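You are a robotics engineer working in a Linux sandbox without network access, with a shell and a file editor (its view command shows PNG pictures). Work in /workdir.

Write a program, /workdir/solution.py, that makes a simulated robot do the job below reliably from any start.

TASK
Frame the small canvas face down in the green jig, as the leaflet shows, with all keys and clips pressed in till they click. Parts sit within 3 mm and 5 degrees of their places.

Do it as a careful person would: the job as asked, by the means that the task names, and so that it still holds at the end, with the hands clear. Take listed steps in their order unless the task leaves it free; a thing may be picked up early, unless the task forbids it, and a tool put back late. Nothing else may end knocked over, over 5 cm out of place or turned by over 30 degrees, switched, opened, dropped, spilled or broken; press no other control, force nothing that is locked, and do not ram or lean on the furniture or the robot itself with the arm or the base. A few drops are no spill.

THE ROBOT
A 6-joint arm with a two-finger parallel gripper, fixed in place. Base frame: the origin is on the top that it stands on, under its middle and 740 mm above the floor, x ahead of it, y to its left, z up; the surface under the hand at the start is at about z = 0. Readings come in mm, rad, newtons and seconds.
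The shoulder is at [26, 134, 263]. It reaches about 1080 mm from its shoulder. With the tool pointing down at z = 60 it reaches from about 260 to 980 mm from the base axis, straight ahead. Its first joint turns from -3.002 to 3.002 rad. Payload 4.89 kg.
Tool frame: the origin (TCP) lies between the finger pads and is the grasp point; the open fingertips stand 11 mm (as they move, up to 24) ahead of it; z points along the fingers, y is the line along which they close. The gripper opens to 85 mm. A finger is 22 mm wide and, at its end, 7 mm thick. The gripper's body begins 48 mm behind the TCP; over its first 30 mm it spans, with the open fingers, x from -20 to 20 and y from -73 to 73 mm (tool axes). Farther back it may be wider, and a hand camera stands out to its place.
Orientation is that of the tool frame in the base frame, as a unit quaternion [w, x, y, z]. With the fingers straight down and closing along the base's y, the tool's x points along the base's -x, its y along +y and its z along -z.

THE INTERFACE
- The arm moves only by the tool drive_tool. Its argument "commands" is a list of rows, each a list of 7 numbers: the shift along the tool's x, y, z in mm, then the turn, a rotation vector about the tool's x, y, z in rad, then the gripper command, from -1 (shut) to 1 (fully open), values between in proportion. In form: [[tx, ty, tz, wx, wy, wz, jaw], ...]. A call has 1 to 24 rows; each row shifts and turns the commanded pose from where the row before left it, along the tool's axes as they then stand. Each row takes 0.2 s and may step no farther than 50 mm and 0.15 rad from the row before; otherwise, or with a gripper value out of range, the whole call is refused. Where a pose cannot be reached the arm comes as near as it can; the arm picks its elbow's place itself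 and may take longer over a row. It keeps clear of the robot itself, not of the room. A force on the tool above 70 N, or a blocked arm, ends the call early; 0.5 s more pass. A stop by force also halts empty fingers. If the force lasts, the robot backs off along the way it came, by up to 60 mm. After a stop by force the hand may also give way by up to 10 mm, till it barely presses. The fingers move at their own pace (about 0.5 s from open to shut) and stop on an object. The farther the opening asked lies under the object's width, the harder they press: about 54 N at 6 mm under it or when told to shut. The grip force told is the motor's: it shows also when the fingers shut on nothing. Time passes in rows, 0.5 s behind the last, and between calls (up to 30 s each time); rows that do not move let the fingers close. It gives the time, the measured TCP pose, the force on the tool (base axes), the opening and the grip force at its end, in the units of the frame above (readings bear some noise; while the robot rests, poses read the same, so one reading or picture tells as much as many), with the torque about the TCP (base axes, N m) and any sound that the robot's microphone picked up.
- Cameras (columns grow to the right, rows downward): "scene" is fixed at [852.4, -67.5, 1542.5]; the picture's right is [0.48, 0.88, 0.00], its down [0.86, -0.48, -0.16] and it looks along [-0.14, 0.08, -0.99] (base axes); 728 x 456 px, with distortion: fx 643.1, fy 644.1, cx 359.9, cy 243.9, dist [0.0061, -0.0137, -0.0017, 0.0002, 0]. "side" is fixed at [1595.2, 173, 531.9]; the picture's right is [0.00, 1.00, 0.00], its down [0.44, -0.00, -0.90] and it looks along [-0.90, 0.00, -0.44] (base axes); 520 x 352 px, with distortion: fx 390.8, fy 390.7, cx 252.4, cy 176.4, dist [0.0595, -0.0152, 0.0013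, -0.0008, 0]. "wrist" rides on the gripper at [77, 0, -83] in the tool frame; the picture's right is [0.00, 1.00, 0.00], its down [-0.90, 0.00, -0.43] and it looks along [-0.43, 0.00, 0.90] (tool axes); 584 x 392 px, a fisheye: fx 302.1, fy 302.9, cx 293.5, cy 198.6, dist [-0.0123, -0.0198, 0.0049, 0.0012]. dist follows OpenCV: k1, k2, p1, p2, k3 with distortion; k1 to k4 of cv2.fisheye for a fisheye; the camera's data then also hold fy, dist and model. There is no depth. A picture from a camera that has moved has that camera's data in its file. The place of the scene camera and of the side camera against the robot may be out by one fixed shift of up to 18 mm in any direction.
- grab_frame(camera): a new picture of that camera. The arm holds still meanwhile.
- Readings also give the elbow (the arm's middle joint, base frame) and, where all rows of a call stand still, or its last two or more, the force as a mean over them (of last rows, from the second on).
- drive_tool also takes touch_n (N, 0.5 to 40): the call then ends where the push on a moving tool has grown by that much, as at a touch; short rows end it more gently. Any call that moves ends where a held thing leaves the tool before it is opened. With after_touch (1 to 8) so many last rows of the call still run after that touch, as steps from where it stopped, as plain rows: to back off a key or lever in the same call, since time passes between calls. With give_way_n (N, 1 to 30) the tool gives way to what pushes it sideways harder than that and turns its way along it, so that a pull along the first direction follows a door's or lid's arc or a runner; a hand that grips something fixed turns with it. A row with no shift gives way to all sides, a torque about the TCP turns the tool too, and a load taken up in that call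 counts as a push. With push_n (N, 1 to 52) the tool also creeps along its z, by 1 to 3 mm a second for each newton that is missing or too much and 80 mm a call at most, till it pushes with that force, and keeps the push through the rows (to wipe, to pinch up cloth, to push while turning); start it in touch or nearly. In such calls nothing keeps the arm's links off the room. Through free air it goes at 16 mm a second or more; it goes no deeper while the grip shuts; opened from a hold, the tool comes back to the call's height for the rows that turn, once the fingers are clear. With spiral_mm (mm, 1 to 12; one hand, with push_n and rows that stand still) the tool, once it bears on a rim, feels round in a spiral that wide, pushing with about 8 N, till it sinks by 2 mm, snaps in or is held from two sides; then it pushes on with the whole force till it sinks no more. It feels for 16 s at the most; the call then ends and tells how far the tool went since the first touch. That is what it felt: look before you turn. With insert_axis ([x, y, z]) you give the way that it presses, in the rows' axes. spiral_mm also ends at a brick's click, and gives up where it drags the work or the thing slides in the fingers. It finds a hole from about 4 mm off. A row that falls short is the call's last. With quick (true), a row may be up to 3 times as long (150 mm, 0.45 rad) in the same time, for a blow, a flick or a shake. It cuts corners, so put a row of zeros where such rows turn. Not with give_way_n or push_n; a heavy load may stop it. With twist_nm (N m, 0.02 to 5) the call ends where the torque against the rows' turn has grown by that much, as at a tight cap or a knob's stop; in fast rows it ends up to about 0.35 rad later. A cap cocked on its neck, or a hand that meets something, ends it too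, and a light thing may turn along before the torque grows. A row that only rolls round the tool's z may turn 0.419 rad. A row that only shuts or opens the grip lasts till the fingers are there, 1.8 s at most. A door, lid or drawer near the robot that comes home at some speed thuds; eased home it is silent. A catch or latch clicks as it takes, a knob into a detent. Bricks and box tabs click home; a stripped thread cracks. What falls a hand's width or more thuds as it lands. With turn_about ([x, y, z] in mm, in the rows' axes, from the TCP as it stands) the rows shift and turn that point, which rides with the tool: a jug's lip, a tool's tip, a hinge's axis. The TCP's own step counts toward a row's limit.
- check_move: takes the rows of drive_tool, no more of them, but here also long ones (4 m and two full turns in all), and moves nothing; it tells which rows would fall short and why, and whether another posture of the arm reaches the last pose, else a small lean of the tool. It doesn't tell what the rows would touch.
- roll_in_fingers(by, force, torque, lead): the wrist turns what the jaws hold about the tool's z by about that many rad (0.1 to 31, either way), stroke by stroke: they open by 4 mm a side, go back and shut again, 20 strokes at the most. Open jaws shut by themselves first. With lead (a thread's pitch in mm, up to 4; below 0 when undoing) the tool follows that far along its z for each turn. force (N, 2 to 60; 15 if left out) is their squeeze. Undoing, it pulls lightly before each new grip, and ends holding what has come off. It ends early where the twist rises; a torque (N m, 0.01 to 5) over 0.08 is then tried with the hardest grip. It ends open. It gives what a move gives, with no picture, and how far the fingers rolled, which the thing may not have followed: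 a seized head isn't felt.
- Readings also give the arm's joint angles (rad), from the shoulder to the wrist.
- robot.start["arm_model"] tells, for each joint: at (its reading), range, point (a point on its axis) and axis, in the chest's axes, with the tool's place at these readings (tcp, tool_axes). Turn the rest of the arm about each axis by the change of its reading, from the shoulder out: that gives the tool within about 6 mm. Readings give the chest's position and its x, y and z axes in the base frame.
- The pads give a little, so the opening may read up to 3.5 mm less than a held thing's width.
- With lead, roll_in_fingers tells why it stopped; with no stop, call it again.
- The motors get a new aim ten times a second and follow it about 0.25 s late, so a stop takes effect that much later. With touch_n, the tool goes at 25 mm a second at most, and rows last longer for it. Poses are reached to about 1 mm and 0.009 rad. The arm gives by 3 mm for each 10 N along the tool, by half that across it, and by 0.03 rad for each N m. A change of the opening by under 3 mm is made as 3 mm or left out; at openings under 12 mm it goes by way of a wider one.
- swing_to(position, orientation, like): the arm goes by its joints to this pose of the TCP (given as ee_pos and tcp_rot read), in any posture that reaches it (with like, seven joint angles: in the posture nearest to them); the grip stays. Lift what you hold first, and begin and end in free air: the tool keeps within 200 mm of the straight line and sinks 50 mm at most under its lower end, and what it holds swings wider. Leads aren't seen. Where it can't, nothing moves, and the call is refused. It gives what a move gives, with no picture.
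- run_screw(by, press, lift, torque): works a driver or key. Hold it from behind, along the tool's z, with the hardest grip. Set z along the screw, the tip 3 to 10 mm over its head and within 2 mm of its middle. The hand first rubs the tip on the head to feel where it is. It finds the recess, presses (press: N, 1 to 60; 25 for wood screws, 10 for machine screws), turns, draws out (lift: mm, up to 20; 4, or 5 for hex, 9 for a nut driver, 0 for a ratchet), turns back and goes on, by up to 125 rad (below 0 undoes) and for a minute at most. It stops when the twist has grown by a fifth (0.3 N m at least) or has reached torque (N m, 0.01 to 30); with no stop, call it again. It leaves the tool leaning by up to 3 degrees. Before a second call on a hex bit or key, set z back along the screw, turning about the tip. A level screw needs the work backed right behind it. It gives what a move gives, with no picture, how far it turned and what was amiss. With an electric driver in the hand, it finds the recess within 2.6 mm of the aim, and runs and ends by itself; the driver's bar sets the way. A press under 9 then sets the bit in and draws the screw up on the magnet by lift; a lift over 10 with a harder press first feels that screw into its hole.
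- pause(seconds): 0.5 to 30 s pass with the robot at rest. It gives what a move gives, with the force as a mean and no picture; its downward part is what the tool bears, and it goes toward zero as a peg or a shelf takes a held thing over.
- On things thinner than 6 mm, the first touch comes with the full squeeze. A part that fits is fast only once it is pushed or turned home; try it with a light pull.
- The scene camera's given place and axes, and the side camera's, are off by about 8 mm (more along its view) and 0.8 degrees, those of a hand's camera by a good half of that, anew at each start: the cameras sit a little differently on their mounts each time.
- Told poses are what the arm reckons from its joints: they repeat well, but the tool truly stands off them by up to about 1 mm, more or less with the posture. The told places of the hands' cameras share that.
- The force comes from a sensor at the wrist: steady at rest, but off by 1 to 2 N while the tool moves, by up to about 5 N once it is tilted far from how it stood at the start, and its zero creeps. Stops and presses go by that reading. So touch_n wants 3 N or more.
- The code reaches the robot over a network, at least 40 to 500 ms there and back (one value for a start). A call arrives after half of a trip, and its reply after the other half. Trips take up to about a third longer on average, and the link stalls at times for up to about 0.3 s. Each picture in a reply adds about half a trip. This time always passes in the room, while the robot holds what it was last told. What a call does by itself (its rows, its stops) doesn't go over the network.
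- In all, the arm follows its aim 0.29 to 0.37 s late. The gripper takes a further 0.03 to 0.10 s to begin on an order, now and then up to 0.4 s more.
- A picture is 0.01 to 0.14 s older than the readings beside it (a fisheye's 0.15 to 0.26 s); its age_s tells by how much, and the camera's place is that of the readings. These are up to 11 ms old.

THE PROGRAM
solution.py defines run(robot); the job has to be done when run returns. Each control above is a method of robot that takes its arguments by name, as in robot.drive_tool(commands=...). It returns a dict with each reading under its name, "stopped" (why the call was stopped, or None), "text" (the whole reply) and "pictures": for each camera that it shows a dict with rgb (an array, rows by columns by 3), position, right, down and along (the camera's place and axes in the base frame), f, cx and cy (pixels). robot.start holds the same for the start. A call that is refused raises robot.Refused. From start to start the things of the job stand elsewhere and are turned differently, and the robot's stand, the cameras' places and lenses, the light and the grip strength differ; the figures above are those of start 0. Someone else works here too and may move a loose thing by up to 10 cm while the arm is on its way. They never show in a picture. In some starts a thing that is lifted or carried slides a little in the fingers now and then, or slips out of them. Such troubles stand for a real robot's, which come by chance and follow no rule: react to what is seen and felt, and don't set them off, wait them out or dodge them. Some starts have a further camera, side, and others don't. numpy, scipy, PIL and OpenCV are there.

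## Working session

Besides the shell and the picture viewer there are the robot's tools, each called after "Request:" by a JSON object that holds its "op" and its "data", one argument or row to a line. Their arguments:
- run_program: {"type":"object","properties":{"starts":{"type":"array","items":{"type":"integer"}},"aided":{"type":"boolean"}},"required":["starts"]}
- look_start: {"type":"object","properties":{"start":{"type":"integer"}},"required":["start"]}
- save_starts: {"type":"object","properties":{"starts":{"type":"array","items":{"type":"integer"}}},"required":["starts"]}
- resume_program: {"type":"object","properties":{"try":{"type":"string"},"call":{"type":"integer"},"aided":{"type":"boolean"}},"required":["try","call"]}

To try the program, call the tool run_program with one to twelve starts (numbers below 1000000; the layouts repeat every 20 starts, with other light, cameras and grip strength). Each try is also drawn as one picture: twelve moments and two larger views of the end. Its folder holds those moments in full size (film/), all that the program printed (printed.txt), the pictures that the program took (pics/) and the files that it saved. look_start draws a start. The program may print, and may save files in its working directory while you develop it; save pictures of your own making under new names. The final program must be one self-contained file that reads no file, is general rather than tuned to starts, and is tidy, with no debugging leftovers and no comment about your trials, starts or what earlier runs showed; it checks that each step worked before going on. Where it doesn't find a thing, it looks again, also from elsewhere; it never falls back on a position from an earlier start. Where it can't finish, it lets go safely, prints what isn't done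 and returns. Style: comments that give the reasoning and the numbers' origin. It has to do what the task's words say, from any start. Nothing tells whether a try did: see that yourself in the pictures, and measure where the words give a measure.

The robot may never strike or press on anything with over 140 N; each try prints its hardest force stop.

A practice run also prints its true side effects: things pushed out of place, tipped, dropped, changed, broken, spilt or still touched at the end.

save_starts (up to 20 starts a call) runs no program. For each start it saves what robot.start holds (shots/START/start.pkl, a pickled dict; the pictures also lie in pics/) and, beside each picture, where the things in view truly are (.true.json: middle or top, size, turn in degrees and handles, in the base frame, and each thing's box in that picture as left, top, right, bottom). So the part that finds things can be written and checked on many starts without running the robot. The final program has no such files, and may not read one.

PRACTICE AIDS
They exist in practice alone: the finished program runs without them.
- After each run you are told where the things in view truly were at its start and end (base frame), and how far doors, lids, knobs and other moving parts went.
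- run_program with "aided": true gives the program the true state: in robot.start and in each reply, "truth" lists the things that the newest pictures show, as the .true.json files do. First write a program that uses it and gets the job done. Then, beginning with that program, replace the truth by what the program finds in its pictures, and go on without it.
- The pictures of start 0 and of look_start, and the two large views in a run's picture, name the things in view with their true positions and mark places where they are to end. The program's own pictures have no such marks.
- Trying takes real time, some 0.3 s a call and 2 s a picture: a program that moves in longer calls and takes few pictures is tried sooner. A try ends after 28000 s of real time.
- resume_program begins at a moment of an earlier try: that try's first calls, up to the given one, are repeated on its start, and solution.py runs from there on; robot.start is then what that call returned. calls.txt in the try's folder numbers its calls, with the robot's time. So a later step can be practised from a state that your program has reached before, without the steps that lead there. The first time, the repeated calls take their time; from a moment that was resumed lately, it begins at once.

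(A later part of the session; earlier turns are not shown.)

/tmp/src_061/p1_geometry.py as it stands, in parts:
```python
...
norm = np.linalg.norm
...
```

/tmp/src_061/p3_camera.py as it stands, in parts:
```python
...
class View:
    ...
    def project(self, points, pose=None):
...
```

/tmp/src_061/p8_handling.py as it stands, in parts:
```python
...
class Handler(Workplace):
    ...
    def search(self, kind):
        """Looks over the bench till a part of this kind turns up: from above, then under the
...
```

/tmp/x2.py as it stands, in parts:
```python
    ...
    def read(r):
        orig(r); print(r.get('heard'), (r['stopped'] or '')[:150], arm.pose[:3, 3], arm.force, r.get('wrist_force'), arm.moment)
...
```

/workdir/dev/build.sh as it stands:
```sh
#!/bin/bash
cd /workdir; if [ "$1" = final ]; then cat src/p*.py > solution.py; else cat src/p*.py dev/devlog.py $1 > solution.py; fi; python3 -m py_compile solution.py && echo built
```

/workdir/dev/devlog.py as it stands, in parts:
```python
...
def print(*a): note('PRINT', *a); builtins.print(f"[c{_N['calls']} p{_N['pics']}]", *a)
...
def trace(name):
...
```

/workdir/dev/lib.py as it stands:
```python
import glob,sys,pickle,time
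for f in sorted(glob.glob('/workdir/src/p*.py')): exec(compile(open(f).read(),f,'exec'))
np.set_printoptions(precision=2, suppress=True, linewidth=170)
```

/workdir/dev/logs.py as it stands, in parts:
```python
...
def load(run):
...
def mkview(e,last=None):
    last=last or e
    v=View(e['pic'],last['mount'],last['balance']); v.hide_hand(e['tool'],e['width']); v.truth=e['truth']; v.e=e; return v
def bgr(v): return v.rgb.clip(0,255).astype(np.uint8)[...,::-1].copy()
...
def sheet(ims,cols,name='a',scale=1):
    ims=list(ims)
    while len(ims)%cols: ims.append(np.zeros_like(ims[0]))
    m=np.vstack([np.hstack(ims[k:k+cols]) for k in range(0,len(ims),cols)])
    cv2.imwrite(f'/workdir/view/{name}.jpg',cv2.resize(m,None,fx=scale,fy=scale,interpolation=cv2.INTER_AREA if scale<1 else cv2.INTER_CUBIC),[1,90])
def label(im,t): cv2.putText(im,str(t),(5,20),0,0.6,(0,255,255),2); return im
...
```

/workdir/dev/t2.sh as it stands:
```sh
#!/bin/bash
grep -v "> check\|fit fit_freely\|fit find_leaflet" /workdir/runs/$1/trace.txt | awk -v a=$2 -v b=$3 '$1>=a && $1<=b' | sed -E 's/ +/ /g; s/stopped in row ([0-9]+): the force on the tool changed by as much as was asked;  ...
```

```bash
cd /workdir; cat > /tmp/stat.py <<'E'
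import glob,re
for d in sorted(glob.glob('runs/05[0-6]_*/trace.txt')+glob.glob('runs/048_*/trace.txt')+glob.glob('runs/060_*/trace.txt')):
    lines=open(d).read().splitlines()
    out=[];cur=None;seat=None
    for l in lines:
        m=re.search(r'fill <seat (\S+ ?\S*)',l)
        if m: seat='K' if 'key' in l else 'C' if 'clip' in l else '-'
        if re.search(r' press ?$',l): cur=[]; continue
        if cur is not None:
            m=re.search(r'> (snap|pop|click)?.*\[\s*([-\d.]+)\s+([-\d.]+)\s+([-\d.]+)\s*\] \[\s*([-\d.]+)\s+([-\d.]+)\s+([-\d.]+)\s*\]',l)
            if m and m.group(1): cur.append((m.group(1),float(m.group(2)),float(m.group(3)),float(m.group(7))))
            if ' = ' in l:
                r=l.split(' = ')[1].split()
                if seat=='K':
                    out.append((f"{(cur[0][1]**2+cur[0][2]**2)**.5:.0f}:{cur[0][3]:.0f}N" if cur else 'none')+f"/{float(r[1]):.1f}")
                cur=None
    print(d.split('/')[1],*out)
E
python3 /tmp/stat.py
```

```text
048_start58 635:12N/-0.3 550:20N/-0.2 744:19N/-0.4 391:14N/-0.8
048_start59 665:14N/0.1 542:19N/-0.1 755:15N/0.1 407:20N/0.0
048_start60 682:13N/0.8 581:14N/0.7 783:20N/0.9 433:13N/0.3
048_start61 681:12N/-0.2 579:19N/-0.3 782:20N/-0.1 432:12N/-0.3
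048_start62 635:12N/0.1 550:15N/0.0 742:19N/0.0 390:12N/-0.8
048_start63 664:20N/-1.0 541:12N/-0.6 754:20N/-0.6 407:1N/-0.2
048_start64 681:12N/0.0 581:15N/-0.1 783:15N/0.3 433:12N/-0.1
048_start65 680:13N/-0.4 579:19N/-0.5 781:20N/-0.4 431:13N/-0.4
048_start66 588:14N/-0.2 523:19N/-0.2 703:21N/-0.1 352:15N/-1.0
048_start67 589:9N/0.0 523:13N/-0.1 703:20N/0.2 352:13N/-0.9
048_start68 680:15N/-0.1 580:19N/-0.4 782:14N/-0.3 433:14N/-0.3
048_start69 681:14N/0.0 580:14N/-0.2 782:14N/-0.3 432:10N/-0.3
050_start70 664:14N/-0.1 541:13N/-0.3 754:19N/-0.5 406:14N/-0.3
050_start72 587:14N/0.0 524:19N/0.0 703:19N/0.0 351:16N/-0.8
050_start73 681:13N/-0.6 579:19N/-0.4 782:14N/-0.6 432:-0N/-0.4
050_start74 682:15N/-0.2 580:22N/0.0 783:19N/-0.2 433:14N/-0.2
050_start75 681:20N/-0.1 581:20N/-0.3 783:19N/-0.3 434:13N/-0.2
050_start76 589:19N/-0.5 523:13N/-0.4 704:20N/-0.4 352:12N/-0.9
050_start77 681:13N/-0.2 580:20N/-0.2 783:11N/-0.5 433:-0N/-0.3
050_start78 634:12N/-0.3 550:12N/-0.5 743:13N/-0.5 391:14N/-1.0
050_start79 665:19N/0.1 542:19N/-0.1 755:20N/0.2 none/-0.1
050_start80 682:12N/0.0 581:22N/-0.2 783:21N/-0.4 433:11N/-0.2
050_start81 681:19N/-0.3 580:20N/-0.5 783:18N/-0.6 433:14N/-0.5
050_start82 635:12N/-0.8 550:10N/-0.7 743:19N/-0.8 none/13.8 none/-1.2
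051_start82
052_start82
053_start82
055_start83 666:12N/0.1 541:12N/-0.2 755:20N/-0.3 408:20N/-0.2
055_start84 682:13N/-0.2 581:20N/-0.4 none/-0.2 433:14N/-0.2
055_start85 680:10N/-0.6 580:19N/-0.6 782:14N/-0.6 432:13N/-0.6
055_start86 589:21N/0.1 524:12N/-0.1 704:20N/0.1 353:12N/-0.7
055_start87 587:12N/0.0 523:19N/-0.2 702:19N/-0.1 350:-0N/-0.2
055_start88 681:21N/-0.1 581:14N/-0.3 784:14N/-0.2 434:19N/-0.1
055_start89 680:19N/-0.2 580:19N/-0.1 782:14N/-0.1 432:13N/-0.1
055_start90 666:18N/-0.2 543:13N/-0.2 757:23N/-0.3 409:4N/-0.2
055_start92 588:13N/-0.2 522:14N/-0.3 703:15N/-0.2 351:11N/-0.9
055_start93 680:12N/0.3 579:13N/0.0 782:13N/0.2 433:14N/-0.1
055_start94 682:20N/-0.4 580:14N/-0.6 783:13N/-0.7 433:19N/-0.4
055_start95 681:20N/0.3 581:14N/0.3 783:14N/0.4 433:13N/0.1
056_start100 681:13N/-0.3 580:19N/-0.3 784:14N/-0.1 433:12N/-0.4
056_start101 682:13N/-0.4 581:18N/-0.4 784:13N/-0.3 434:12N/-0.2
056_start102 635:14N/-0.5 550:12N/-0.5 742:20N/-0.5 391:19N/-1.1
056_start103 666:13N/-0.4 542:19N/-0.4 755:14N/-0.6 none/-0.2
056_start104 681:10N/-0.3 579:12N/-0.1 782:13N/-0.3 432:12N/-0.5
056_start105 681:7N/-0.3 580:14N/-0.5 783:13N/-0.2 433:13N/-0.4
056_start71 681:18N/-0.6 579:19N/-0.4 782:18N/-0.5 432:14N/-0.4
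056_start91 682:13N/-0.1 581:22N/-0.4 783:14N/-0.2 432:12N/0.1
056_start96 588:19N/-0.6 524:13N/-0.6 704:20N/-1.1 352:13N/-1.1
056_start97 681:13N/-0.2 580:14N/-0.1 782:19N/0.0 432:13N/-0.3
056_start98 634:14N/0.0 551:22N/0.1 743:13N/0.3 391:13N/-0.6
060_start127 587:21N/-0.3 524:13N/-0.3 703:13N/-0.1 352:12N/-0.8
060_start147 588:13N/-0.1 523:13N/0.1 703:14N/0.1 351:21N/-0.7
060_start167 586:19N/-0.3 523:16N/-0.4 702:13N/-0.3 350:12N/-1.0
060_start187 589:21N/-0.1 524:13N/-0.1 704:19N/-0.1 353:6N/-0.9
```

```bash
cd /workdir; for r in 050_start79 055_start84 056_start103 050_start82; do echo == $r; grep -n "snap\|pop\|click\| press\|fill <seat corner\|fill <seat.*key\|PRINT\|heard" runs/$r/trace.txt | sed -E 's/ +/ /g' | cut -c1-130 | head -30; done; sed -n 1,80p src/p4*
```

```text
== 050_start79
55: 255 387 p36 fill <seat key [138. 108.]>
64: 285 437 p39 press 
66: 297 452 p39 > snap [583.4 318.7 60.1] [-6.1 -2.4 19.2]
68: 298 454 p39 fill <seat key [-138. -108.]>
80: 334 509 p42 press 
82: 342 521 p42 > snap [541.3 -29.1 59.9] [-4.9 1.5 19.1]
84: 343 522 p42 fill <seat key [ 138. -108.]>
93: 373 566 p45 press 
95: 384 580 p45 > snap [736.3 165.6 60.2] [-6.9 -0.5 20.5]
97: 385 582 p45 fill <seat key [-138. 108.]>
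104: 409 618 p47 PRINT trying again: stopped in row 16: the held thing left the tool; the commanded pose is now the measured one
107: 415 624 p48 fill <seat key [-138. 108.]>
126: 480 728 p53 press 
128: 502 756 p54 fit press_key 0.67 [ 0.5 -0.8 0. 0. 0. 0.4]
157: 597 901 p64 press 
159: 605 913 p64 > snap [488.7 218.9 71.8] [-6.4 -1.4 26.4]
175: 657 988 p69 press 
177: 671 1008 p69 > snap [637.2 69.5 71.9] [-9.6 0.9 33.3]
193: 725 1086 p74 press 
195: 735 1101 p74 > snap [659.4 240.9 71.9] [-10. -2.3 33.5]
220: 814 1219 p81 press 
222: 826 1236 p81 > snap [466.9 48.4 71.6] [-10.1 2.4 44.6]
224: 832 1243 p82 PRINT the canvas is framed
225: 832 1243 p82 PRINT robot 1243 s, real 1481 s, cpu 96 s
== 055_start84
24: 142 263 p23 PRINT trying again: stopped in row 5: the held thing left the tool; the commanded pose is now the measured one
70: 331 560 p40 fill <seat key [138. 108.]>
79: 364 610 p43 press 
81: 375 624 p43 > snap [619.9 283.6 59.8] [-1.8 0.5 13.2]
83: 376 626 p43 fill <seat key [-138. -108.]>
98: 437 711 p48 press 
99: 446 723 p48 > snap [577.6 -64.4 59.6] [-5. 2.3 20. ]
101: 447 725 p48 fill <seat key [ 138. -108.]>
109: 469 756 p50 PRINT trying again: stopped in row 7: the held thing left the tool; the commanded pose is now the measured one
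112: 475 762 p51 fill <seat key [ 138. -108.]>
142: 594 951 p62 press 
144: 616 980 p63 fit press_key 0.67 [-0.3 -0.1 0. 0. 0. -0.4]
145: 616 980 p63 fill <seat key [-138. 108.]>
163: 678 1076 p68 press 
165: 687 1088 p68 > snap [423.6 88.6 59.8] [-3.3 1.3 13.8]
184: 742 1179 p75 PRINT trying again: stopped in row 12: the held thing left the tool; the commanded pose is now the measured one
201: 804 1269 p81 press 
203: 817 1287 p81 > snap [522.2 184.6 71.5] [-7.1 -1. 25.3]
219: 873 1368 p86 press 
220: 886 1386 p86 > snap [672.6 34.2 71.6] [-6.1 1.9 26.5]
237: 944 1481 p91 press 
238: 959 1502 p91 > snap [693. 204.9 71.3] [-11. -0.6 40.7]
260:1037 1617 p98 press 
261:1050 1636 p98 > snap [501.8 12.6 71.3] [-10.5 3.1 43.2]
267:1073 1676 p101 PRINT the canvas is framed
268:1073 1676 p101 PRINT robot 1676 s, real 1941 s, cpu 153 s
== 056_start103
57: 281 408 p36 fill <seat key [138. 108.]>
66: 311 450 p39 press 
67: 322 463 p39 > snap [583.9 320.2 59.6] [-3.5 -1.7 13.4]
69: 323 464 p39 fill <seat key [-138. -108.]>
78: 356 504 p42 press 
80: 368 518 p42 > snap [540.9 -27.1 59.6] [-4. 3.9 18.7]
82: 369 520 p42 fill <seat key [ 138. -108.]>
101: 436 607 p47 press 
102: 447 619 p47 > snap [736.6 166.6 59.4] [-4.8 -0.8 14.3]
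104: 448 620 p47 fill <seat key [-138. 108.]>
125: 509 732 p54 PRINT trying again: stopped in row 14: the held thing left the tool; the commanded pose is now the measured one
128: 515 739 p55 fill <seat key [-138. 108.]>
146: 577 829 p60 press 
148: 596 851 p61 fit press_key 0.67 [-1.4 -0.1 0. 0. 0. 0.5]
166: 645 918 p68 PRINT trying again: a clip was not where it had been
188: 668 952 p71 PRINT trying again: stopped in row 5: the held thing left the tool; the commanded pose is now the measured one
196: 698 992 p74 PRINT trying again: the jaws did not close on a clip as they should
215: 748 1059 p79 press 
216: 761 1074 p79 > snap [486.2 220.6 71.4] [-3.7 -2.5 24.7]
270: 892 1258 p90 press 
272: 901 1271 p90 > snap [637.5 71.1 71.2] [-9.6 0.5 33.1]
307: 989 1397 p98 press 
308:1002 1413 p98 > snap [659.1 242.6 71.2] [-7.2 -2.4 25.8]
338:1066 1490 p104 press 
339:1079 1506 p104 > snap [466.8 48.8 71.5] [-8.1 1.4 42.3]
345:1102 1540 p107 PRINT the canvas is framed
346:1102 1540 p107 PRINT robot 1540 s, real 1882 s, cpu 163 s
== 050_start82
66: 314 536 p37 fill <seat key [138. 108.]>
73: 337 572 p39 PRINT trying again: stopped in row 8: the held thing left the tool; the commanded pose is now the measured one
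76: 343 578 p40 fill <seat key [138. 108.]>
85: 371 621 p43 press 
86: 377 630 p43 > snap [584.6 248.8 59.2] [-4.1 -1.5 12.5]
88: 378 632 p43 fill <seat key [-138. -108.]>
97: 408 674 p46 press 
98: 419 688 p46 > snap [541.3 -99.1 59.3] [-1.7 -0.4 9.5]
100: 420 690 p46 fill <seat key [ 138. -108.]>
107: 443 723 p48 PRINT trying again: stopped in row 8: the held thing left the tool; the commanded pose is now the measured one
110: 449 730 p49 fill <seat key [ 138. -108.]>
122: 484 787 p52 press 
123: 494 801 p52 > snap [736.9 95.8 59.2] [-5.8 0.3 18.8]
125: 495 803 p52 fill <seat key [-138. 108.]>
134: 525 850 p55 press 
137: 542 870 p56 fit press_key 0.50 [-0.2 -1.5 0. 0. 0. 0.8]
138: 542 870 p56 PRINT trying again: a key is not in its slot
140: 542 870 p56 fill <seat key [-138. 108.]>
163: 627 996 p63 press 
165: 645 1022 p64 fit press_key 0.67 [-0.2 -0.1 0. 0. 0. -0.3]
193: 741 1175 p74 press 
194: 753 1192 p74 > snap [487.8 150.1 71.2] [-8.2 -1.8 34.6]
204: 777 1227 p76 PRINT trying again: stopped in row 8: the held thing left the tool; the commanded pose is now the measured one
220: 819 1308 p81 press 
221: 829 1324 p81 > snap [637.4 -1. 71. ] [-7.3 1.3 35. ]
240: 843 1352 p84 PRINT trying again: there is no better place for the leaflet
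263: 939 1517 p92 PRINT trying again: a clip was not where it had been
295:1000 1615 p98 press 
296:1010 1630 p98 > snap [657.8 171.7 70.9] [-8.6 -1.8 33.6]
315:1034 1675 p103 PRINT trying again: there is no better place for the leaflet
# ----------------------------------------------------------------------------------------
# The things: sizes in mm, measured with the hand camera and the jaws
# ----------------------------------------------------------------------------------------

# Colour mixes (red, green, blue) in which a material stands out from its surroundings.
WOOD = (1.0, -0.7, 1.0)    # brass and the green plate come out as dark as the bench
WARM = (1.0, 0.0, -0.6)    # wood and gilding alike
WHITE = (0.0, 0.0, 1.0)    # wood and brass have little blue
BENCH_GREY = 60.0          # pictures are scaled so that the bench is this bright


def brass(view):
    """Polished brass shows anything from olive to white, so on the dark bench brightness counts.
    Near wood or cloth only its hue does: that mix is zero for both of them, but grainier."""
    red, green, blue = np.moveaxis(cv2.GaussianBlur(view.rgb, (0, 0), 0.8), -1, 0)
    bright, yellow = view.channel((0.3, 0.7, -0.7)), view.channel((0.3, 0.7, -0.85))
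    hue = 3 * (green - blue - 0.83 * (red - green))
    pale = np.uint8((red > 1.3 * BENCH_GREY) & (hue < 0.45 * yellow))
    zoom = view.pose[2, 3] / view.focal[0] / BAR_CELL
    pale = cv2.dilate(backdrop(cv2.resize(pale, None, fx=zoom, fy=zoom)), np.ones((25, 25)))
    on_pale = np.minimum(yellow, hue).clip(0.15 * BENCH_GREY) + 0.15 * BENCH_GREY  # level with the bench
    return np.where(cv2.resize(pale, red.shape[::-1]), on_pale, bright)


# The jig is screwed to the bench; in its axes (x along it, y to the back) the top spans this.
BENCH_MIDDLE, BENCH_HALF = np.array([0.0, 125.0]), np.array([600.0, 350.0])
PLATE_TOP, BLOCK_TOP = 12.0, 22.2
MOULDING_WIDTH, MOULDING_HEIGHT, LIP_WIDTH, LIP_HEIGHT = 34.0, 24.0, 7.0, 6.0
FRAME_LENGTH, FRAME_WIDTH = 310.0, 250.0
FRAME_TOP = PLATE_TOP + MOULDING_HEIGHT
HOLE_OFFSET = 2.0  # the clip's hole lies so far inward of a moulding's middle line
KEY_HEIGHT, CANVAS_HEIGHT, CLOTH_TOP, CROSSBAR_WIDTH, STRETCHER_WIDTH = 16.0, 18.0, 3.0, 22.0, 28.0
KNOB_WIDTH, KNOB_TOP, TAB_THICKNESS, PIN_LENGTH = 14.0, 12.0, 1.6, 10.0
# The leaflet's origin is the middle of its front edge; BOARD has y up its face.
BOARD = shift(z=2.0) @ turn(x=rad(60))
BOARD_WIDTH, BOARD_LENGTH, FOOT_DEPTH = 420.0, 303.0, 193.0


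def at_height(corners, z):
    return np.c_[corners, np.full(len(corners), z)]


def rectangle(x0, x1, y0, y1, z):
    return at_height([(x0, y0), (x1, y0), (x1, y1), (x0, y1)], z)


def circle(x, y, radius, z, sides=10):
    angles = np.arange(sides) * math.tau / sides
    return at_height(np.c_[x + radius * np.cos(angles), y + radius * np.sin(angles)], z)


def moulding_outline(length):
    """Origin under the middle of the body, y toward the lip. Each mitre has half a dovetail
    slot, 10.4 deep, that widens from 7.6 to 15."""
    middle = np.array([length / 2 - 17, 0.0])
    along, into = np.array([-1, 1]) / math.sqrt(2), np.array([-1, -1]) / math.sqrt(2)
    end = np.array([(length / 2, -17), middle - 3.8 * along, middle - 7.5 * along + 10.4 * into,
                    middle + 7.5 * along + 10.4 * into, middle + 3.8 * along, (length / 2 - 34, 17)])
    return Outline(WOOD, [at_height(np.vstack([end, end[::-1] * [-1, 1]]), MOULDING_HEIGHT)],
                   [circle(0, HOLE_OFFSET, 3.4, MOULDING_HEIGHT)], spacing=20)


def moulding_silhouette(length):
    """For the view from between the fingers, which misses the ends. There the gilded lip may be
    as pale as the wood, so its far edge is used, against the ground."""
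    x, lip = length / 2 - 40, 17 + LIP_WIDTH
    sides = [[(-x, -17, MOULDING_HEIGHT), (x, -17, MOULDING_HEIGHT)], [(x, lip, LIP_HEIGHT), (-x, lip, LIP_HEIGHT)]]
    return Outline(WARM, [], [circle(0, HOLE_OFFSET, 3.4, MOULDING_HEIGHT)], sides, spacing=3)


BLOCK = np.array([(155.8, 125.8), (105.8, 125.8), (105.8, 143.4), (173.4, 143.4), (173.4, 75.8), (155.8, 75.8)])
JIG = Outline(WOOD, [at_height(BLOCK * corner, BLOCK_TOP) for corner in lattice([-1, 1], [-1, 1])])
SCREWS = at_height(lattice([-164.6, 164.6], [-134.6, 134.6]), BLOCK_TOP)  # brass, in the blocks' corners
NOTCH = np.array([(180, 75.8), (155.8, 75.8), (155.8, 125.8), (105.8, 125.8), (105.8, 150)])
GREEN_FACE = at_height(np.vstack([NOTCH, NOTCH[::-1] * [-1, 1], -NOTCH, NOTCH[::-1] * [1, -1]]), 0)
HOLDER = Outline(WOOD, [rectangle(-105, 105, -25, 25, 16)], [circle(x, 0, 3.7, 16) for x in (-75, -25, 25, 75)])
CANVAS = Outline(WHITE, [rectangle(-120, 120, -90, 90, CANVAS_HEIGHT)], pale_sides=True)
LEAFLET = Outline(WHITE, [rectangle(-BOARD_WIDTH / 2, BOARD_WIDTH / 2, 0, BOARD_LENGTH, 0)], spacing=15)
SLOT = Outline(WOOD, [], [at_height([(10.4, -7.5), (10.4, 7.5), (0, 3.8), (-10.4, 7.5), (-10.4, -7.5), (0, -3.8)], 0)])
HOLE = Outline(WOOD, [], [circle(0, 0, 3.3, 0, 16)])
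```

```bash
cd /workdir; ls runs/056_start103 runs/055_start84; sed -n 80,269p src/p4*
```

```text
runs/055_start84:
calls.txt
film
film.png
log.pkl
pics
printed.txt
solution.py
trace.txt

runs/056_start103:
calls.txt
film
film.png
log.pkl
pics
printed.txt
solution.py
trace.txt
HOLE = Outline(WOOD, [], [circle(0, 0, 3.3, 0, 16)])
KEY_FACE = Outline(WHITE, [at_height([(10, -7.2), (10, 7.2), (0, 3.6), (-10, 7.2), (-10, -7.2), (0, -3.6)], 8)])
FRAME = Outline(WOOD, [rectangle(-155, 155, -125, 125, FRAME_TOP)],
                [rectangle(-121, 121, -91, 91, FRAME_TOP)], spacing=12)


class Solid:
    """A small part made of convex prisms, to be drawn and compared with pictures. Each
    prism comes with an anchor; drawing the far anchors first hides what should be hidden."""

    def __init__(self, mix, prisms, attitudes):
        self.mix, self.attitudes = mix, attitudes
        self.anchors = np.array([anchor for _, _, _, anchor in prisms], float)
        self.corners, self.faces, normals = np.zeros((0, 3)), [], []
        for k, (base, z0, z1, _) in enumerate(prisms):
            base, n, first = np.asarray(base, float)[:, :2], len(base), len(self.corners)
            self.corners = np.vstack([self.corners, at_height(base, z0), at_height(base, z1)])
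            faces = [np.arange(n), n + np.arange(n)]
            faces += [np.array([i, (i + 1) % n, n + (i + 1) % n, n + i]) for i in range(n)]
            self.faces += [(k, first + face) for face in faces]
            sides = np.cross(at_height(np.roll(base, -1, 0) - base, 0), UP)
            normals += [-UP, UP, *(sides / norm(sides, axis=1, keepdims=True))]
        self.normals = np.array(normals)
        self.on_face = self.corners[[face[0] for _, face in self.faces]]
        self.middle = (self.corners.min(0) + self.corners.max(0)) / 2

    def resting(self, attitude, point):
        """The pose with its middle over a point and its lowest corner at that point's height."""
        corners = apply(attitude, self.corners - self.middle)
        return shift(*point) @ shift(z=-corners[:, 2].min()) @ attitude @ shift(*-self.middle)

    def draw(self, view, pose, origin, size):
        """Two layers for a square of the picture: cover, and light from above."""
        eye = apply(inv(pose), view.pose[:3, 3])
        pixels = (((view.project(apply(pose, self.corners)) - origin) * 3 + 1) * 16).round().astype(np.int32)
        light = (self.normals @ pose[2, :3]).clip(0) * 255
        facing = np.sum((eye - self.on_face) * self.normals, 1) > 0
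        layers = np.zeros((3 * size, 3 * size, 2), np.uint8)
        for prism in np.argsort(-norm(self.anchors - eye, axis=1)):
            for (k, face), shown, shade in zip(self.faces, facing, light):
                if k == prism and shown:
                    cv2.fillConvexPoly(layers, pixels[face], (255, shade), shift=4)
        small = cv2.resize(layers, (size, size), interpolation=cv2.INTER_AREA)
        return cv2.GaussianBlur(small.astype(np.float32) / 255, (0, 0), 1.1)


# The key's origin is its middle, x its long axis. It stands, lies on a side or is on end.
KEY = Solid(WHITE, [([(0, -3.6), (10, -7.2), (10, 7.2), (0, 3.6)], -8, 8, (5, 0, 0)),
                    ([(0, 3.6), (-10, 7.2), (-10, -7.2), (0, -3.6)], -8, 8, (-5, 0, 0))],
            [np.eye(4), turn(x=math.pi / 2), turn(y=math.pi / 2)])
# The clip's origin is on its pin, under the tab; x runs along the tab, z toward the knob.
# It lies on either side, leans on something or stands on its knob; it rests on its pin and
# either end of the tab, hangs on an edge, or rests on its knob with the tab straight up.
CLIP = Solid(brass, [(circle(0, 0, 2.8, 0, 12), -PIN_LENGTH, 0, (0, 0, -0.8)),
                     (rectangle(-7, 27, -7, 7, 0), 0, TAB_THICKNESS, (0, 0, 0.8)),
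                     (circle(0, 0, KNOB_WIDTH / 2, 0, 16), TAB_THICKNESS, KNOB_TOP, (0, 0, 2.4))],
             [turn(x=rad(a)) for a in (90, -90, 125, -125, 55, -55, 180)] + [turn(y=rad(a)) for a in (22, 0, -66, -90)])
# Attitudes that tip any way, about 30 degrees apart, for a part that leans on something.
TIPPED = [turn(x=rad(x)) @ turn(y=rad(y)) for y in (-60, -30, 0, 30, 60)
          for x in range(0, 360, 30 if abs(y) < 60 else 60)]
BARS = [cv2.line(np.zeros((31, 31), np.uint8), (15 - x, 15 - y), (15 + x, 15 + y), 1)
        for x, y in circle(0, 0, 15, 0, 36)[:18, :2].round().astype(int).tolist()]
BAR_CELL = 1.5  # mm a pixel, which makes the bars longer than any small part


def backdrop(image):
    """What is long or wide in an image: bench, plate, mouldings and their edges."""
    return np.max([cv2.morphologyEx(image, cv2.MORPH_OPEN, bar) for bar in BARS], 0)


class Patch:
    """The square of a picture round a small part, in that part's colour mix, less the backdrop.
    What is darker than the backdrop says nothing: shadows, or white for a brass part."""

    def __init__(self, view, solid, point, radius):
        self.view, self.solid = view, solid
        self.size = 2 * math.ceil(radius * view.scale(point)) + 1
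        self.origin = view.project(point).round() - self.size // 2
        margin = math.ceil(30 * view.scale(point))
        steps = np.arange(-margin, self.size + margin)
        pixels = self.origin + np.dstack(np.meshgrid(steps, steps))
        image = cv2.GaussianBlur(view.channel(solid.mix), (0, 0), 0.7)
        image = cv2.remap(image, pixels.astype(np.float32), None, cv2.INTER_NEAREST)
        usable = view.shows(pixels)
        image[~usable] = np.percentile(image[usable], 30) if usable.any() else 0.0
        cells = round(len(steps) / view.scale(point) / BAR_CELL)
        behind = backdrop(cv2.resize(image, (cells, cells), interpolation=cv2.INTER_AREA))
        inner = np.s_[margin:-margin, margin:-margin]
        self.image, self.usable = np.maximum(image - cv2.resize(behind, image.shape), 0)[inner], usable[inner]

    def draw(self, pose):
        return self.solid.draw(self.view, pose, self.origin, self.size)

    def near(self, pose, margin=4.0):
        """The pixels on and just round the part, so that its neighbours do not count."""
        cover = (self.draw(pose)[..., 0] < 0.3).astype(np.uint8)
        return self.usable & (cv2.distanceTransform(cover, cv2.DIST_L2, 3) < margin * self.view.scale(pose[:3, 3]))

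    def colour(self, pose, glints=True):
        """Mean colour of the brighter third of what the part covers, with or without what is
        overexposed: that has lost its hue."""
        row, column = np.nonzero((self.draw(pose)[..., 0] > 0.6) & self.usable)
        covered = row + int(self.origin[1]), column + int(self.origin[0])
        colours, sound = self.view.rgb[covered], ~self.view.overexposed[covered]
        if not glints and sound.sum() >= 3:
            colours = colours[sound]
        return colours[np.argsort(-colours[:, 1])[:1 + len(colours) // 3]].mean(0) if len(colours) else np.ones(3)

    def misses(self, pose, pixels):
        """What the drawing leaves unexplained; the squares sum to 1 where it explains nothing."""
        wanted = self.image[pixels] - self.image[pixels].mean()
        layers = self.draw(pose)[pixels]
        layers = layers - layers.mean(0)
        weights = np.linalg.solve(layers.T @ layers + 1e-3 * np.eye(2), layers.T @ wanted)
        if weights.sum() < 0:
            weights *= 0
        return (wanted - layers @ weights) / (norm(wanted) + 1e-6)


def fit_solid(solid, pose, views, leeway, rounds=6):
    """Moves a pose, about the part's middle and along the base axes, till the drawing matches
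    the views. Returns it with the share of the contrast that it explains."""
    centre = apply(pose, solid.middle)
    pivot = shift(*centre)
    patches = [Patch(view, solid, centre, 28) for view in views]
    spread, free = np.array(leeway, float), np.flatnonzero(leeway)
    probe = np.array([0.35, 0.35, 0.35, 0.03, 0.03, 0.03])  # about a pixel's worth each

    def placed(x):
        return pivot @ wiggle(x) @ inv(pivot) @ pose

    x, match = np.zeros(6), 0.0
    for _ in range(rounds):
        areas = [(patch, patch.near(placed(x))) for patch in patches]
        areas = [(patch, pixels) for patch, pixels in areas if pixels.sum() > 40]
        if not areas:
            return pose, 0.0

        def misses(x):
            return np.concatenate([patch.misses(placed(x), pixels) for patch, pixels in areas])

        miss = misses(x)
        match = 1 - miss @ miss / len(areas)
        slopes = np.column_stack([(misses(x + d) - misses(x - d)) / 2 for d in np.diag(probe)[free]])
        prior = 0.03 * probe[free] / spread[free]
        step = -np.linalg.solve(slopes.T @ slopes + np.diag(prior ** 2),
                                slopes.T @ miss + prior ** 2 * x[free] / probe[free])
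        x[free] += (1.3 * step).clip(-5, 5) * probe[free]
        if np.abs(step).max() < 0.15:
            break
    return placed(x), match


def search_solid(solid, point, view, attitudes, reach=12.0, keep=4):
    """Tries each attitude at each turn near a point of the ground: [(match, pose)], best first."""
    centre = point + 8 * UP
    wide = Patch(view, solid, centre, 22 + reach)
    margin = round(reach * view.scale(centre))
    along_ground = inv((view.project(centre + np.eye(3)[:2]) - view.project(centre)).T)
    found = []
    for attitude in attitudes:
        tries = []
        for yaw in np.arange(0, math.tau, rad(15)):
            pose = solid.resting(turn(z=yaw) @ attitude, point)
            layers = solid.draw(view, pose, wide.origin + margin, wide.size - 2 * margin)
            # Bright on the lit faces, dark in a band round them, nothing asked farther out.
            look = layers[..., 1] + 0.15 * layers[..., 0]
            look -= cv2.GaussianBlur(look, (0, 0), 3 * view.scale(centre))
            _, score, _, spot = cv2.minMaxLoc(cv2.matchTemplate(wide.image, look / norm(look), cv2.TM_CCORR))
            tries.append((score, shift(*along_ground @ (np.array(spot) - margin)) @ pose))
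        found += sorted(tries, key=lambda t: -t[0])[:2]
    found.sort(key=lambda t: -t[0])
    fits = [fit_solid(solid, pose, [view], (3, 3, 0, 0, 0, 0.3), 4)[::-1] for _, pose in found[:keep]]
    return sorted(fits, key=lambda t: -t[0])


def fit_freely(solid, pose, views):
    """For a small part that may lean or hang on something: each attitude that suits the first
    view is slid along the line of sight till it suits the second, then set free altogether."""
    centre, fits = apply(pose, solid.middle), []
    ground = np.r_[centre[:2], apply(pose, solid.corners)[:, 2].min()]
    for _, guess in search_solid(solid, ground, views[0], solid.attitudes + TIPPED, keep=12):
        sight = apply(guess, solid.middle) - views[0].pose[:3, 3]
        patch = Patch(views[1], solid, apply(guess, solid.middle), 44)
        slid = [shift(*sight * height / sight[2]) @ guess for height in np.arange(-20, 21, 1.5)]
        guess = max(slid, key=lambda pose: np.sum(patch.image * patch.draw(pose).sum(-1)))
        fits.append(fit_solid(solid, guess, views, (3, 3, 3, 0.25, 0.25, 0.25), 10))
    return max(fits, key=lambda fit: fit[1])
```

```bash
cd /workdir; bash dev/t2.sh 056_start103 448 600; echo; bash dev/t2.sh 055_start84 447 620; echo; bash dev/t2.sh 050_start79 385 505; cat src/p7*
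```

```text
448 p47 = True -0.600 F [ 0.6 -0.9 -0.3] M [ 0.14 0.08 -0.03] w 0.0
448 p47 fill <seat key [-138. 108.]>
452 p48 make_way <key [539. 152. 8.] m0.99 f0> <seat key [-138. 108.]>
452 p48 shift_leaflet <key [539. 152. 8.] m0.99 f0.5>
457 p49 slide_leaflet 
457 p49 set_aside <clip [172. 325. 7.] m0.94 f0> 
461 p50 take <clip [174. 325. 7.] m0.94 f0> <g o44 w0.31>
467 p51 fit take 0.88 [-0.4 0. -1.6 0. -1.7 0. ]
467 p51 fit take 0.84 [ 0.3 0. 0.9 0. 0.6 -0. ]
467 p51 close_on <clip [174. 325. 7.] m0.94 f0> <g o44 w0.31>
472 p51 = [171.6 315.4 7. ]/70.3 F [-1.79 -1.11 -0.37] M [ 0.09 -0.2 -0.04] w 34.0
472 p51 set_down [232.9 92.9 7. ]/39.2
476 p51 > TOUCH r7 [670.3 382.6 27.5] [-2.6 -0.8 1.3]
496 p53 take <key [540. 153. 8.] m0.99 f0.5> <g o32 w1.17>
502 p54 fit take 0.99 [-0. 1.3 0. 0. 0. -0.4]
502 p54 fit take 0.95 [ 0. -0.9 0. 0. 0. 0.5]
502 p54 close_on <key [539. 153. 8.] m0.99 f0.5> <g o32 w1.17>
507 p54 = [539.3 152.8 8. ]/66.8 F [2.91 0.24 0.69] M [-0.02 0.38 0.07] w 20.0
507 p54 set_down [340. 100. 8.]/66.7
509 p54 > stopped in row 14: the held thing left the tool; the commanded pose is now [725.6 453.8 41.2] [3. 1. 0.8]
509 p54 PRINT trying again: stopped in row 14: the held thing left the tool; the commanded pose is now the measured one
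509 p54 recover stoppe
510 p54 search_near 
515 p55 fill <seat key [-138. 108.]>
519 p56 take <key [322. 114. 7.] m0.99 f0> <g o32 w0.68>
525 p57 fit take 0.95 [-0. 0. 1.5 -0. -0.4 -0. ]
525 p57 fit take 0.94 [-0. 0. -1.3 0. 0.5 0. ]
525 p57 close_on <key [322. 113. 7.] m0.99 f0> <g o32 w0.68>
532 p57 = [321.4 113.5 7.2]/0.4 F [-1.44 -0.15 1.53] M [-0.09 -0.29 -0.06] w 20.0
532 p57 set_down [320. 260. 8.]/-179.7
547 p58 take <key [320. 261. 8.] m0.98 f0> <g o32 w0.95>
551 p59 fit take 0.95 [0.6 1.1 0. 0. 0. 0.6]
551 p59 fit take 0.94 [-0.2 -0.6 0. 0. 0. 0.4]
551 p59 close_on <key [320. 262. 8.] m0.98 f0> <g o32 w0.95>
563 p59 = [319.8 261.7 8. ]/0.1 F [ 0.77 -0.61 0.07] M [ 0.12 0.15 -0.02] w 20.0
567 p60 fit set_key 1.00 [-0.4 0.1 0. 0. 0. 0.1]
567 p60 sink [-138.1 108. 37. ]/45.1 14.0 0.5 
573 p60 > TOUCH r9 [388.2 125.1 68.6] [ 0.6 -0.5 0.4]
574 p60 > TOUCH r8 [388.3 125.1 68.5] [ 0.9 -0.4 1. ]
575 p60 > stopped in row 3: it sank and bears again, or is held from two sides; the c [389.1 123.4 60.1] [ 1.4 -0.5 1. ]
575 p60 = True [-138.8 107. 35.9]/44.7 F [-0.71 -0.44 7.56] M [ 0.11 0.16 -0.02] w 20.0
577 p60 press 
591 p60 = False -0.200 F [ 0.4 -0.3 0.1] M [ 0.07 0.05 -0.03] w 0.0
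596 p61 fit press_key 0.67 [-1.4 -0.1 0. 0. 0. 0.5]
596 p61 fill <seat canvas [0. 0.]>
600 p62 fit check_frame 0.83 [-0.5 -0.8 0. 0. 0. 0.1]

447 p48 = True -0.399 F [-0.1 1. 0.2] M [-0.15 -0.02 0. ] w 0.0
447 p48 fill <seat key [ 138. -108.]>
451 p49 take <key [430. 86. 8.] m1.00 f0> <g o32 w0.57>
456 p50 fit take 0.99 [-0.2 0. 0. 0. 0. 0.3]
456 p50 fit take 0.99 [ 0.1 -0. 0. 0. 0. -0.3]
456 p50 close_on <key [430. 86. 8.] m1.00 f0> <g o32 w0.57>
467 p50 = [430.4 86.4 8. ]/-50.4 F [-1.63 -0.22 0.22] M [ 0.04 -0.15 -0.13] w 20.0
467 p50 set_down [260. 80. 8.]/-50.4
469 p50 > stopped in row 7: the held thing left the tool; the commanded pose is now t [791.6 390.4 58.2] [-1.8 -0.3 0. ]
469 p50 PRINT trying again: stopped in row 7: the held thing left the tool; the commanded pose is now the measured one
469 p50 recover stoppe
470 p50 search_near 
475 p51 fill <seat key [ 138. -108.]>
479 p52 make_way <key [512. 102. 8.] m0.99 f0> <seat key [ 138. -108.]>
479 p52 shift_leaflet <key [512. 102. 8.] m0.99 f0.5>
487 p54 slide_leaflet 
487 p54 set_aside <clip [243. 238. 7.] m0.97 f0> 
491 p55 take <clip [242. 238. 7.] m0.95 f0> <g o26 w1.30>
496 p56 fit take 0.94 [-0.1 0. -0.1 0. 0.8 -0. ]
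496 p56 fit take 0.94 [ 0.1 0. 0.1 0. -0.8 0. ]
496 p56 close_on <clip [242. 238. 7.] m0.95 f0> <g o26 w1.30>
508 p56 = [237.9 247.9 7. ]/-71.0 F [-0.45 0.37 0.57] M [-0.04 -0.08 0.03] w 14.1
508 p56 set_down [335.8 269.1 7. ]/-70.8
536 p58 take <key [372. 59. 7.] m0.99 f0> <g o32 w0.52>
541 p59 fit take 0.97 [-0.6 0. 0.6 -0. -0.1 -0. ]
541 p59 fit take 0.97 [ 0.3 0. -0.5 -0. 0. 0. ]
541 p59 close_on <key [372. 58. 7.] m0.99 f0> <g o32 w0.52>
550 p59 = [372.2 58.4 7.2]/-18.8 F [-1.27 -0.44 0.17] M [ 0.06 -0.17 -0.07] w 20.0
550 p59 set_down [260. 80. 8.]/161.6
559 p59 > TOUCH r7 [735.5 331.3 23.4] [-1.4 -1.8 1.6]
565 p60 take <key [260. 79. 8.] m0.98 f0> <g o32 w0.95>
569 p61 fit take 0.96 [-0.1 0.6 0. 0. 0. -0.2]
569 p61 fit take 0.97 [ 0. -0.4 0. 0. 0. 0.2]
569 p61 close_on <key [260. 79. 8.] m0.98 f0> <g o32 w0.95>
581 p61 = [260.3 79. 8. ]/-18.4 F [-0.28 0.5 0.54] M [-0.05 -0.08 0.03] w 20.0
585 p62 fit set_key 0.96 [-0.4 0.2 0. 0. 0. 0.1]
585 p62 sink [ 137.4 -108. 37. ]/45.0 14.0 0.5 
591 p62 > TOUCH r9 [772. 130.9 68.8] [-0.6 0.7 1.2]
592 p62 = True [ 138.4 -107.8 37.8]/45.1 F [-2. -0.7 0.8] M [-0.05 0. 0.03] w 20.0
594 p62 press 
611 p62 = False -0.200 F [-0.1 0.3 0.3] M [-0.05 -0.03 0.03] w 0.0
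616 p63 fit press_key 0.67 [-0.3 -0.1 0. 0. 0. -0.4]
616 p63 fill <seat key [-138. 108.]>
620 p64 take <key [512. 103. 8.] m1.00 f0.5> <g o32 w1.14>

385 p45 = True 0.2000 F [ 0.2 -0.7 0.1] M [0.12 0.02 0.01] w 0.0
385 p45 fill <seat key [-138. 108.]>
389 p46 take <key [203. 40. 8.] m0.99 f0> <g o32 w0.67>
395 p47 fit take 0.97 [ 0.5 -0.1 0. 0. 0. -1.1]
395 p47 fit take 0.97 [-0.3 -0. 0. 0. 0. 0.4]
395 p47 close_on <key [203. 40. 8.] m0.99 f0> <g o32 w0.67>
407 p47 = [203.1 39.9 8. ]/-49.3 F [-0.01 -0.22 0.46] M [ 0.04 -0.03 0. ] w 20.0
409 p47 > stopped in row 16: the held thing left the tool; the commanded pose is now [494.3 162.2 88.8] [ 0. 0.2 -0.2]
409 p47 PRINT trying again: stopped in row 16: the held thing left the tool; the commanded pose is now the measured one
409 p47 recover stoppe
410 p47 search_near 
415 p48 fill <seat key [-138. 108.]>
419 p49 take <key [ 3. 49. 19.] m0.97 f0> <g o32 w0.49>
425 p50 fit take 0.94 [-0.4 0. -0.2 -0. -0.4 -0. ]
425 p50 fit take 0.95 [0.2 0. 0.1 0. 0.1 0. ]
425 p50 close_on <key [ 3. 49. 19.] m0.97 f0> <g o32 w0.49>
437 p50 = [ 2.7 48.7 19.2]/-4.9 F [ 0.86 -0.35 0.3 ] M [0.12 0.11 0.02] w 20.0
437 p50 set_down [ -0. 200. 8.]/-94.6
446 p50 > TOUCH r7 [436.7 299.5 23.1] [-2.4 -1.3 1.5]
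452 p51 take <key [ 1. 200. 8.] m0.97 f0> <g o32 w0.95>
456 p52 fit take 0.94 [-0.3 -0.1 0. 0. 0. -0.6]
456 p52 fit take 0.95 [0.2 0.1 0. 0. 0. 0.3]
456 p52 close_on <key [ 1. 200. 8.] m0.97 f0> <g o32 w0.95>
468 p52 = [ 0.7 199.2 8. ]/85.3 F [0.16 0.11 0.59] M [0.05 0.01 0. ] w 20.0
472 p53 fit set_key 0.83 [ 0.4 -0.2 0. 0. 0. 0. ]
472 p53 sink [-137.5 108. 37. ]/45.0 14.0 0.5 
476 p53 > TOUCH r9 [389.2 123.8 67.5] [0.2 0.1 1.4]
477 p53 > TOUCH r8 [389.2 123.8 67.5] [ 0.3 -0.2 1.5]
478 p53 > stopped in row 3: it sank and bears again, or is held from two sides; the c [390. 123.5 60.3] [0.7 0. 2.3]
478 p53 = True [-136.8 107.5 36.7]/45.2 F [-2.09 -0.12 8.27] M [0. 0.01 0.01] w 20.0
480 p53 press 
497 p53 = False -0.100 F [ 0.1 -0.8 0.6] M [ 0.12 0.01 -0.01] w 0.0
502 p54 fit press_key 0.67 [ 0.5 -0.8 0. 0. 0. 0.4]
502 p54 fill <seat canvas [0. 0.]>
# ----------------------------------------------------------------------------------------
# Ways to take hold of the parts
# ----------------------------------------------------------------------------------------

# A pair of faces for the jaws, in the part's axes: the line along which they close, groups
# of points that the pads should cover, the part's width there (0 if it is not known), the
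# opening to come in with, planes (normal, offset) that the fingers must stay beyond, and
# how good a hold it is.
Faces = namedtuple("Faces", "axis contacts width opening planes worth")
Grasp = namedtuple("Grasp", "tool opening width worth")  # the tool's pose is in the part's axes
LEANS = np.radians([0, -15, 15, -30, 30, -45, 45, -58, 58])


def spread(middle, half, count=5):
    return middle + np.linspace(-half, half, count)


def bar_faces(axis, middle, width, openings, floors, top, worth):
    """Both sides of a bar round a point; the fingertips stay above a floor."""
    heights = np.linspace(floors[0] + 1, top - 1, 5)
    contacts = middle + lattice(spread(0, 9), heights) @ [np.cross(axis, Z), Z]
    return [Faces(axis, [contacts], width, opening, [(Z, floor)], worth - 0.02 * (openings[0] - opening))
            for opening in openings for floor in floors]


# Mouldings are taken above the lip and near the middle, so that they hang level. Where they
# lie close together only the 7 mm thin ends of the fingers go between them.
MOULDING_FACES = [faces for x in (0, -25, 25, -55, 55) for faces in
                  bar_faces(Y, x * X, MOULDING_WIDTH, (46, 40), (10, 17.5), MOULDING_HEIGHT, 1 - abs(x) / 130)]
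# The canvas lies face down, so the fingertips stay 6 mm above its cloth.
CROSSBAR_FACES = [faces for y in (0, -28, 28) for faces in
                  bar_faces(X, y * Y, CROSSBAR_WIDTH, (36,), (6,), CANVAS_HEIGHT, 1 - abs(y) / 100)]
STRETCHER_SPOTS = [(X, -106, 0), (X, 106, 0), (Y, -34, -76), (Y, -34, 76), (Y, 34, -76), (Y, 34, 76)]
STRETCHER_FACES = [faces for axis, x, y in STRETCHER_SPOTS for faces in
                   bar_faces(axis, x * X + y * Y, STRETCHER_WIDTH, (42,), (5.5,), CANVAS_HEIGHT, 0.8)]
KEY_FACES = [Faces(X, [lattice([0], spread(0, 6), spread(0, 7, 8))], 20, 32, [], 1.6),
             Faces(Y, [lattice([x], [0], spread(0, 7, 8)) for x in (-9, 9)], 14.4, 27, [], 1.3),
             Faces(Z, [lattice(spread(0, 8), spread(0, 4), [0])], KEY_HEIGHT, 28, [], 1.0)]
ABOVE_TAB = (Z, TAB_THICKNESS + 1.2)
KNOB_FACES = [Faces(X, [lattice([0], spread(0, 3), spread(7.2, 4.2))], KNOB_WIDTH, 26, [ABOVE_TAB], 1.3),
              Faces(Y, [lattice(spread(0, 3), [0], spread(7.2, 4.2))], KNOB_WIDTH, 26, [], 1.2)]
TAB_FACES = [Faces(Z, [lattice(spread(19, 7), spread(0, 5), [0.8])], TAB_THICKNESS, 16, [(X, 9.0)], 1.0)]

# Any hold will do to set a part aside. To put it in, the fingers must also clear the frame.
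ANY_FACES = {LONG: MOULDING_FACES, SHORT: MOULDING_FACES, PICTURE: CROSSBAR_FACES + STRETCHER_FACES,
             KEYS: KEY_FACES, CLIPS: KNOB_FACES + TAB_FACES}
FITTING_FACES = {LONG: (MOULDING_FACES, []), SHORT: (MOULDING_FACES, []), PICTURE: (CROSSBAR_FACES, []),
                 KEYS: (KEY_FACES[:2], [(Z, 0.5)]), CLIPS: (KNOB_FACES, [ABOVE_TAB])}
HANDY_WAYS_UP = {LONG: [Z], SHORT: [Z], PICTURE: [Z], KEYS: [Z, -Z], CLIPS: [Y, -Y]}
# A clip that stands on its knob cannot be laid down in one go, but from 51 degrees on it topples.
TOPPLING = [apply(turn(y=rad(-angle)), -Z) for angle in (85, 62)]


def rough_faces(part):
    """The jaws across a small part from any side. It turns as they shut, so such a hold only
    serves to take it out of a corner."""
    if not part.kind.small:
        return []
    core = lattice(*[spread(0, 5, 3)] * 3) + (6.8 * Z if part.kind is CLIPS else 0)
    faces = []
    for yaw in np.radians(range(0, 180, 15)):
        axis = apply(turn(z=yaw), X) @ part.pose[:3, :3]
        low, high = np.percentile(part.kind.look.corners @ axis, [0, 100])
        contacts = core + np.outer((low + high) / 2 - core @ axis, axis)
        faces.append(Faces(axis, [contacts], 0, 4 * math.ceil((high - low + 7) / 4), [], 0.5))
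    return faces


def ground_plane(kind, up, clearance):
    """The plane just above what a small part rests on, when `up` (its axes) is upward."""
    return up, (kind.look.corners @ up).min() + clearance


def pinches(faces, up, planes):
    """For each lean about the closing line: the fingers set so that the pads cover the most,
    and set a little to either side of that, in case something is in the way."""
    if abs(up @ faces.axis) > 0.62:
        return
    down = faces.axis * (up @ faces.axis) - up
    contacts = np.array(faces.contacts)
    middle = contacts.mean((0, 1))
    tips = lattice(np.arange(-14, 14.1, 1.0), np.arange(-8, 14, 0.25))
    fingers = finger_points(faces.opening) - finger_reach(faces.opening) * Z
    for lean in LEANS:
        z = apply(turn(*lean * faces.axis), down / norm(down))
        axes = np.array([np.cross(faces.axis, z), faces.axis, z])
        points = middle + tips @ axes[::2]
        free = np.ones(len(tips), bool)
        for normal, offset in faces.planes + planes:
            free &= points @ normal + (fingers @ axes @ normal).min() >= offset
        across, ahead = np.moveaxis((contacts - middle) @ axes[::2].T - tips[free, None, None], -1, 0)
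        cover = (np.minimum(11 - np.abs(across), -ahead) / 2).clip(0, 1).mean(-1).min(-1)
        hold = cover - 0.005 * np.abs(tips[free, 0]) + 0.003 * tips[free, 1]
        if hold.max(initial=0) < 0.2:
            continue
        aside = tips[free, 0] - tips[free, 0][hold.argmax()]
        for band in [aside == 0] + [aside > 4, aside < -4] * (faces.width <= 20):
            k = np.where(band, hold, 0).argmax()
            for side in (1, -1) if band[k] and hold[k] >= 0.2 else ():
                tool = shift(*points[free][k] - finger_reach(faces.width) * z)
                tool[:3, :3] = axes.T * [side, side, 1]
                yield Grasp(tool, faces.opening, faces.width, faces.worth * hold[k] - 0.2 * abs(lean))


def grasps_of(part, faces, planes):
    up = part.pose[2, :3]
    # A small part that leans on something is also tried with the fingertips above that.
    clearances = [0.9, 6.0] if np.abs(up).max() < 0.98 else [0.9]
    grounds = [[ground_plane(part.kind, up, c)] for c in clearances] if part.kind.small else [[]]
    return [grasp for pair in faces for ground in grounds for grasp in pinches(pair, up, planes + ground)]
```

```bash
cd /workdir; cat > /tmp/stat2.py <<'E'
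import glob,re
for d in sorted(glob.glob('runs/0[3-6]*_*/trace.txt')):
    lines=open(d).read().splitlines()
    ev=[];seat=None
    for l in lines:
        m=re.search(r'fill <seat (\S+)',l)
        if m: seat=m.group(1)
        m=re.search(r' close_on <key \[\s*([-\d.]+)\s+([-\d.]+)\s+([-\d.]+)\s*\]',l)
        if m: ev.append('t'+m.group(3).rstrip('.'))
        if 'left the tool' in l and 'PRINT' in l and seat=='key': ev.append('DROP')
        if seat=='key' and re.search(r' = (True|False) -?\d',l) : ev.append('OK|' if 'True' in l else 'NOCLICK|')
    s=' '.join(ev)
    if 'DROP' in s or 'NOCLICK' in s or re.search(r't(7|10|19|22)',s): print(d.split('/')[1],s)
E
python3 /tmp/stat2.py; python3 - <<'E'
import json,glob,collections
c=collections.Counter()
for f in glob.glob('/workdir/shots/*/pics/*scene*.true.json'):
    t=json.load(open(f))
    t=t if isinstance(t,list) else t.get('things',t)
    for x in t:
        if 'key' in x['name']: c[(x.get('tilt'),round(x['centre'][2]))]+=1; last=x
print(c,last)
E
```

```text
033_start26 t8 OK| t8 DROP t8 OK| t8 OK| t7 t8 OK|
038_start55 t8 OK| t8 DROP t8 OK| t8 t8 OK| t8 t8 OK|
038_start56 t8 OK| t8 DROP t8 OK| t8 t8 OK| t8 t8 OK|
039_start44 NOCLICK| NOCLICK|
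050_start79 t8 OK| t8 OK| t8 OK| t8 DROP t19 t8 NOCLICK|
050_start82 t8 DROP t8 OK| t8 OK| t8 DROP t8 OK| t8 NOCLICK| t43 t7 t8 NOCLICK|
055_start84 t8 OK| t8 t8 OK| t8 DROP t7 t8 NOCLICK| t8 t8 OK|
055_start87 t8 OK| t8 DROP t8 OK| t8 t8 OK| t8 OK|
055_start89 t8 OK| t8 t8 OK| DROP t8 OK| t8 t8 OK|
056_start100 t8 OK| t8 OK| t8 OK| t8 t8 DROP t8 OK|
056_start103 t8 OK| t8 OK| t8 t8 OK| t8 DROP t7 t8 NOCLICK|
058_start106 t8 OK| t8 OK| t8 OK| t8 DROP t20 OK|
Counter({(0, 8): 76}) {'name': 'dovetail key', 'centre': [826.0, 623.0, 8.0], 'size': [24.0, 24.0, 16.0], 'yaw': 102.0, 'tilt': 0, 'foot_top_z': [0.0, 16.0], 'box': [608, 366, 621, 378]}
```

```bash
cd /workdir; export OMP_NUM_THREADS=1; cat > /tmp/k1.py <<'E'
exec(open('/workdir/dev/logs.py').read().split("if __name__")[0])
ims=[]
for run,idx in (('056_start103',(52,53,55,56,57,58)),('055_start84',(57,58,59,60)),('050_start79',(48,49,50,51))):
    L=load(run)
    for i in idx:
        e=L[i]; v=mkview(e)
        keys=[t for t in e['things'] if t[0]=='key' and not t[2]]
        best=None
        for t in keys:
            p=v.project(t[1][:3,3]); d=norm(t[1][:3,3]-v.pose[:3,3])
            if 0<p[0]<584 and 0<p[1]<392 and (best is None or d<best[0]): best=(d,p)
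        if best is None: continue
        p=best[1]; r=int(30*302/best[0])
        im=cv2.getRectSubPix(bgr(v),(2*r,2*r),tuple(float(x) for x in p))
        ims.append(label(cv2.resize(im,(300,300),interpolation=cv2.INTER_CUBIC),f"{run[-3:]} {i} {best[0]:.0f}"))
sheet(ims,5,'a')
E
python3 /tmp/k1.py
cat > /tmp/x3.py <<'E'

def run(robot):
    o = robot.grab_frame(camera='wrist')
    for t in o.get('truth') or []:
        if 'key' in t['name']: print(t)
E
dev/build.sh /tmp/x3.py
```

```text
built
```

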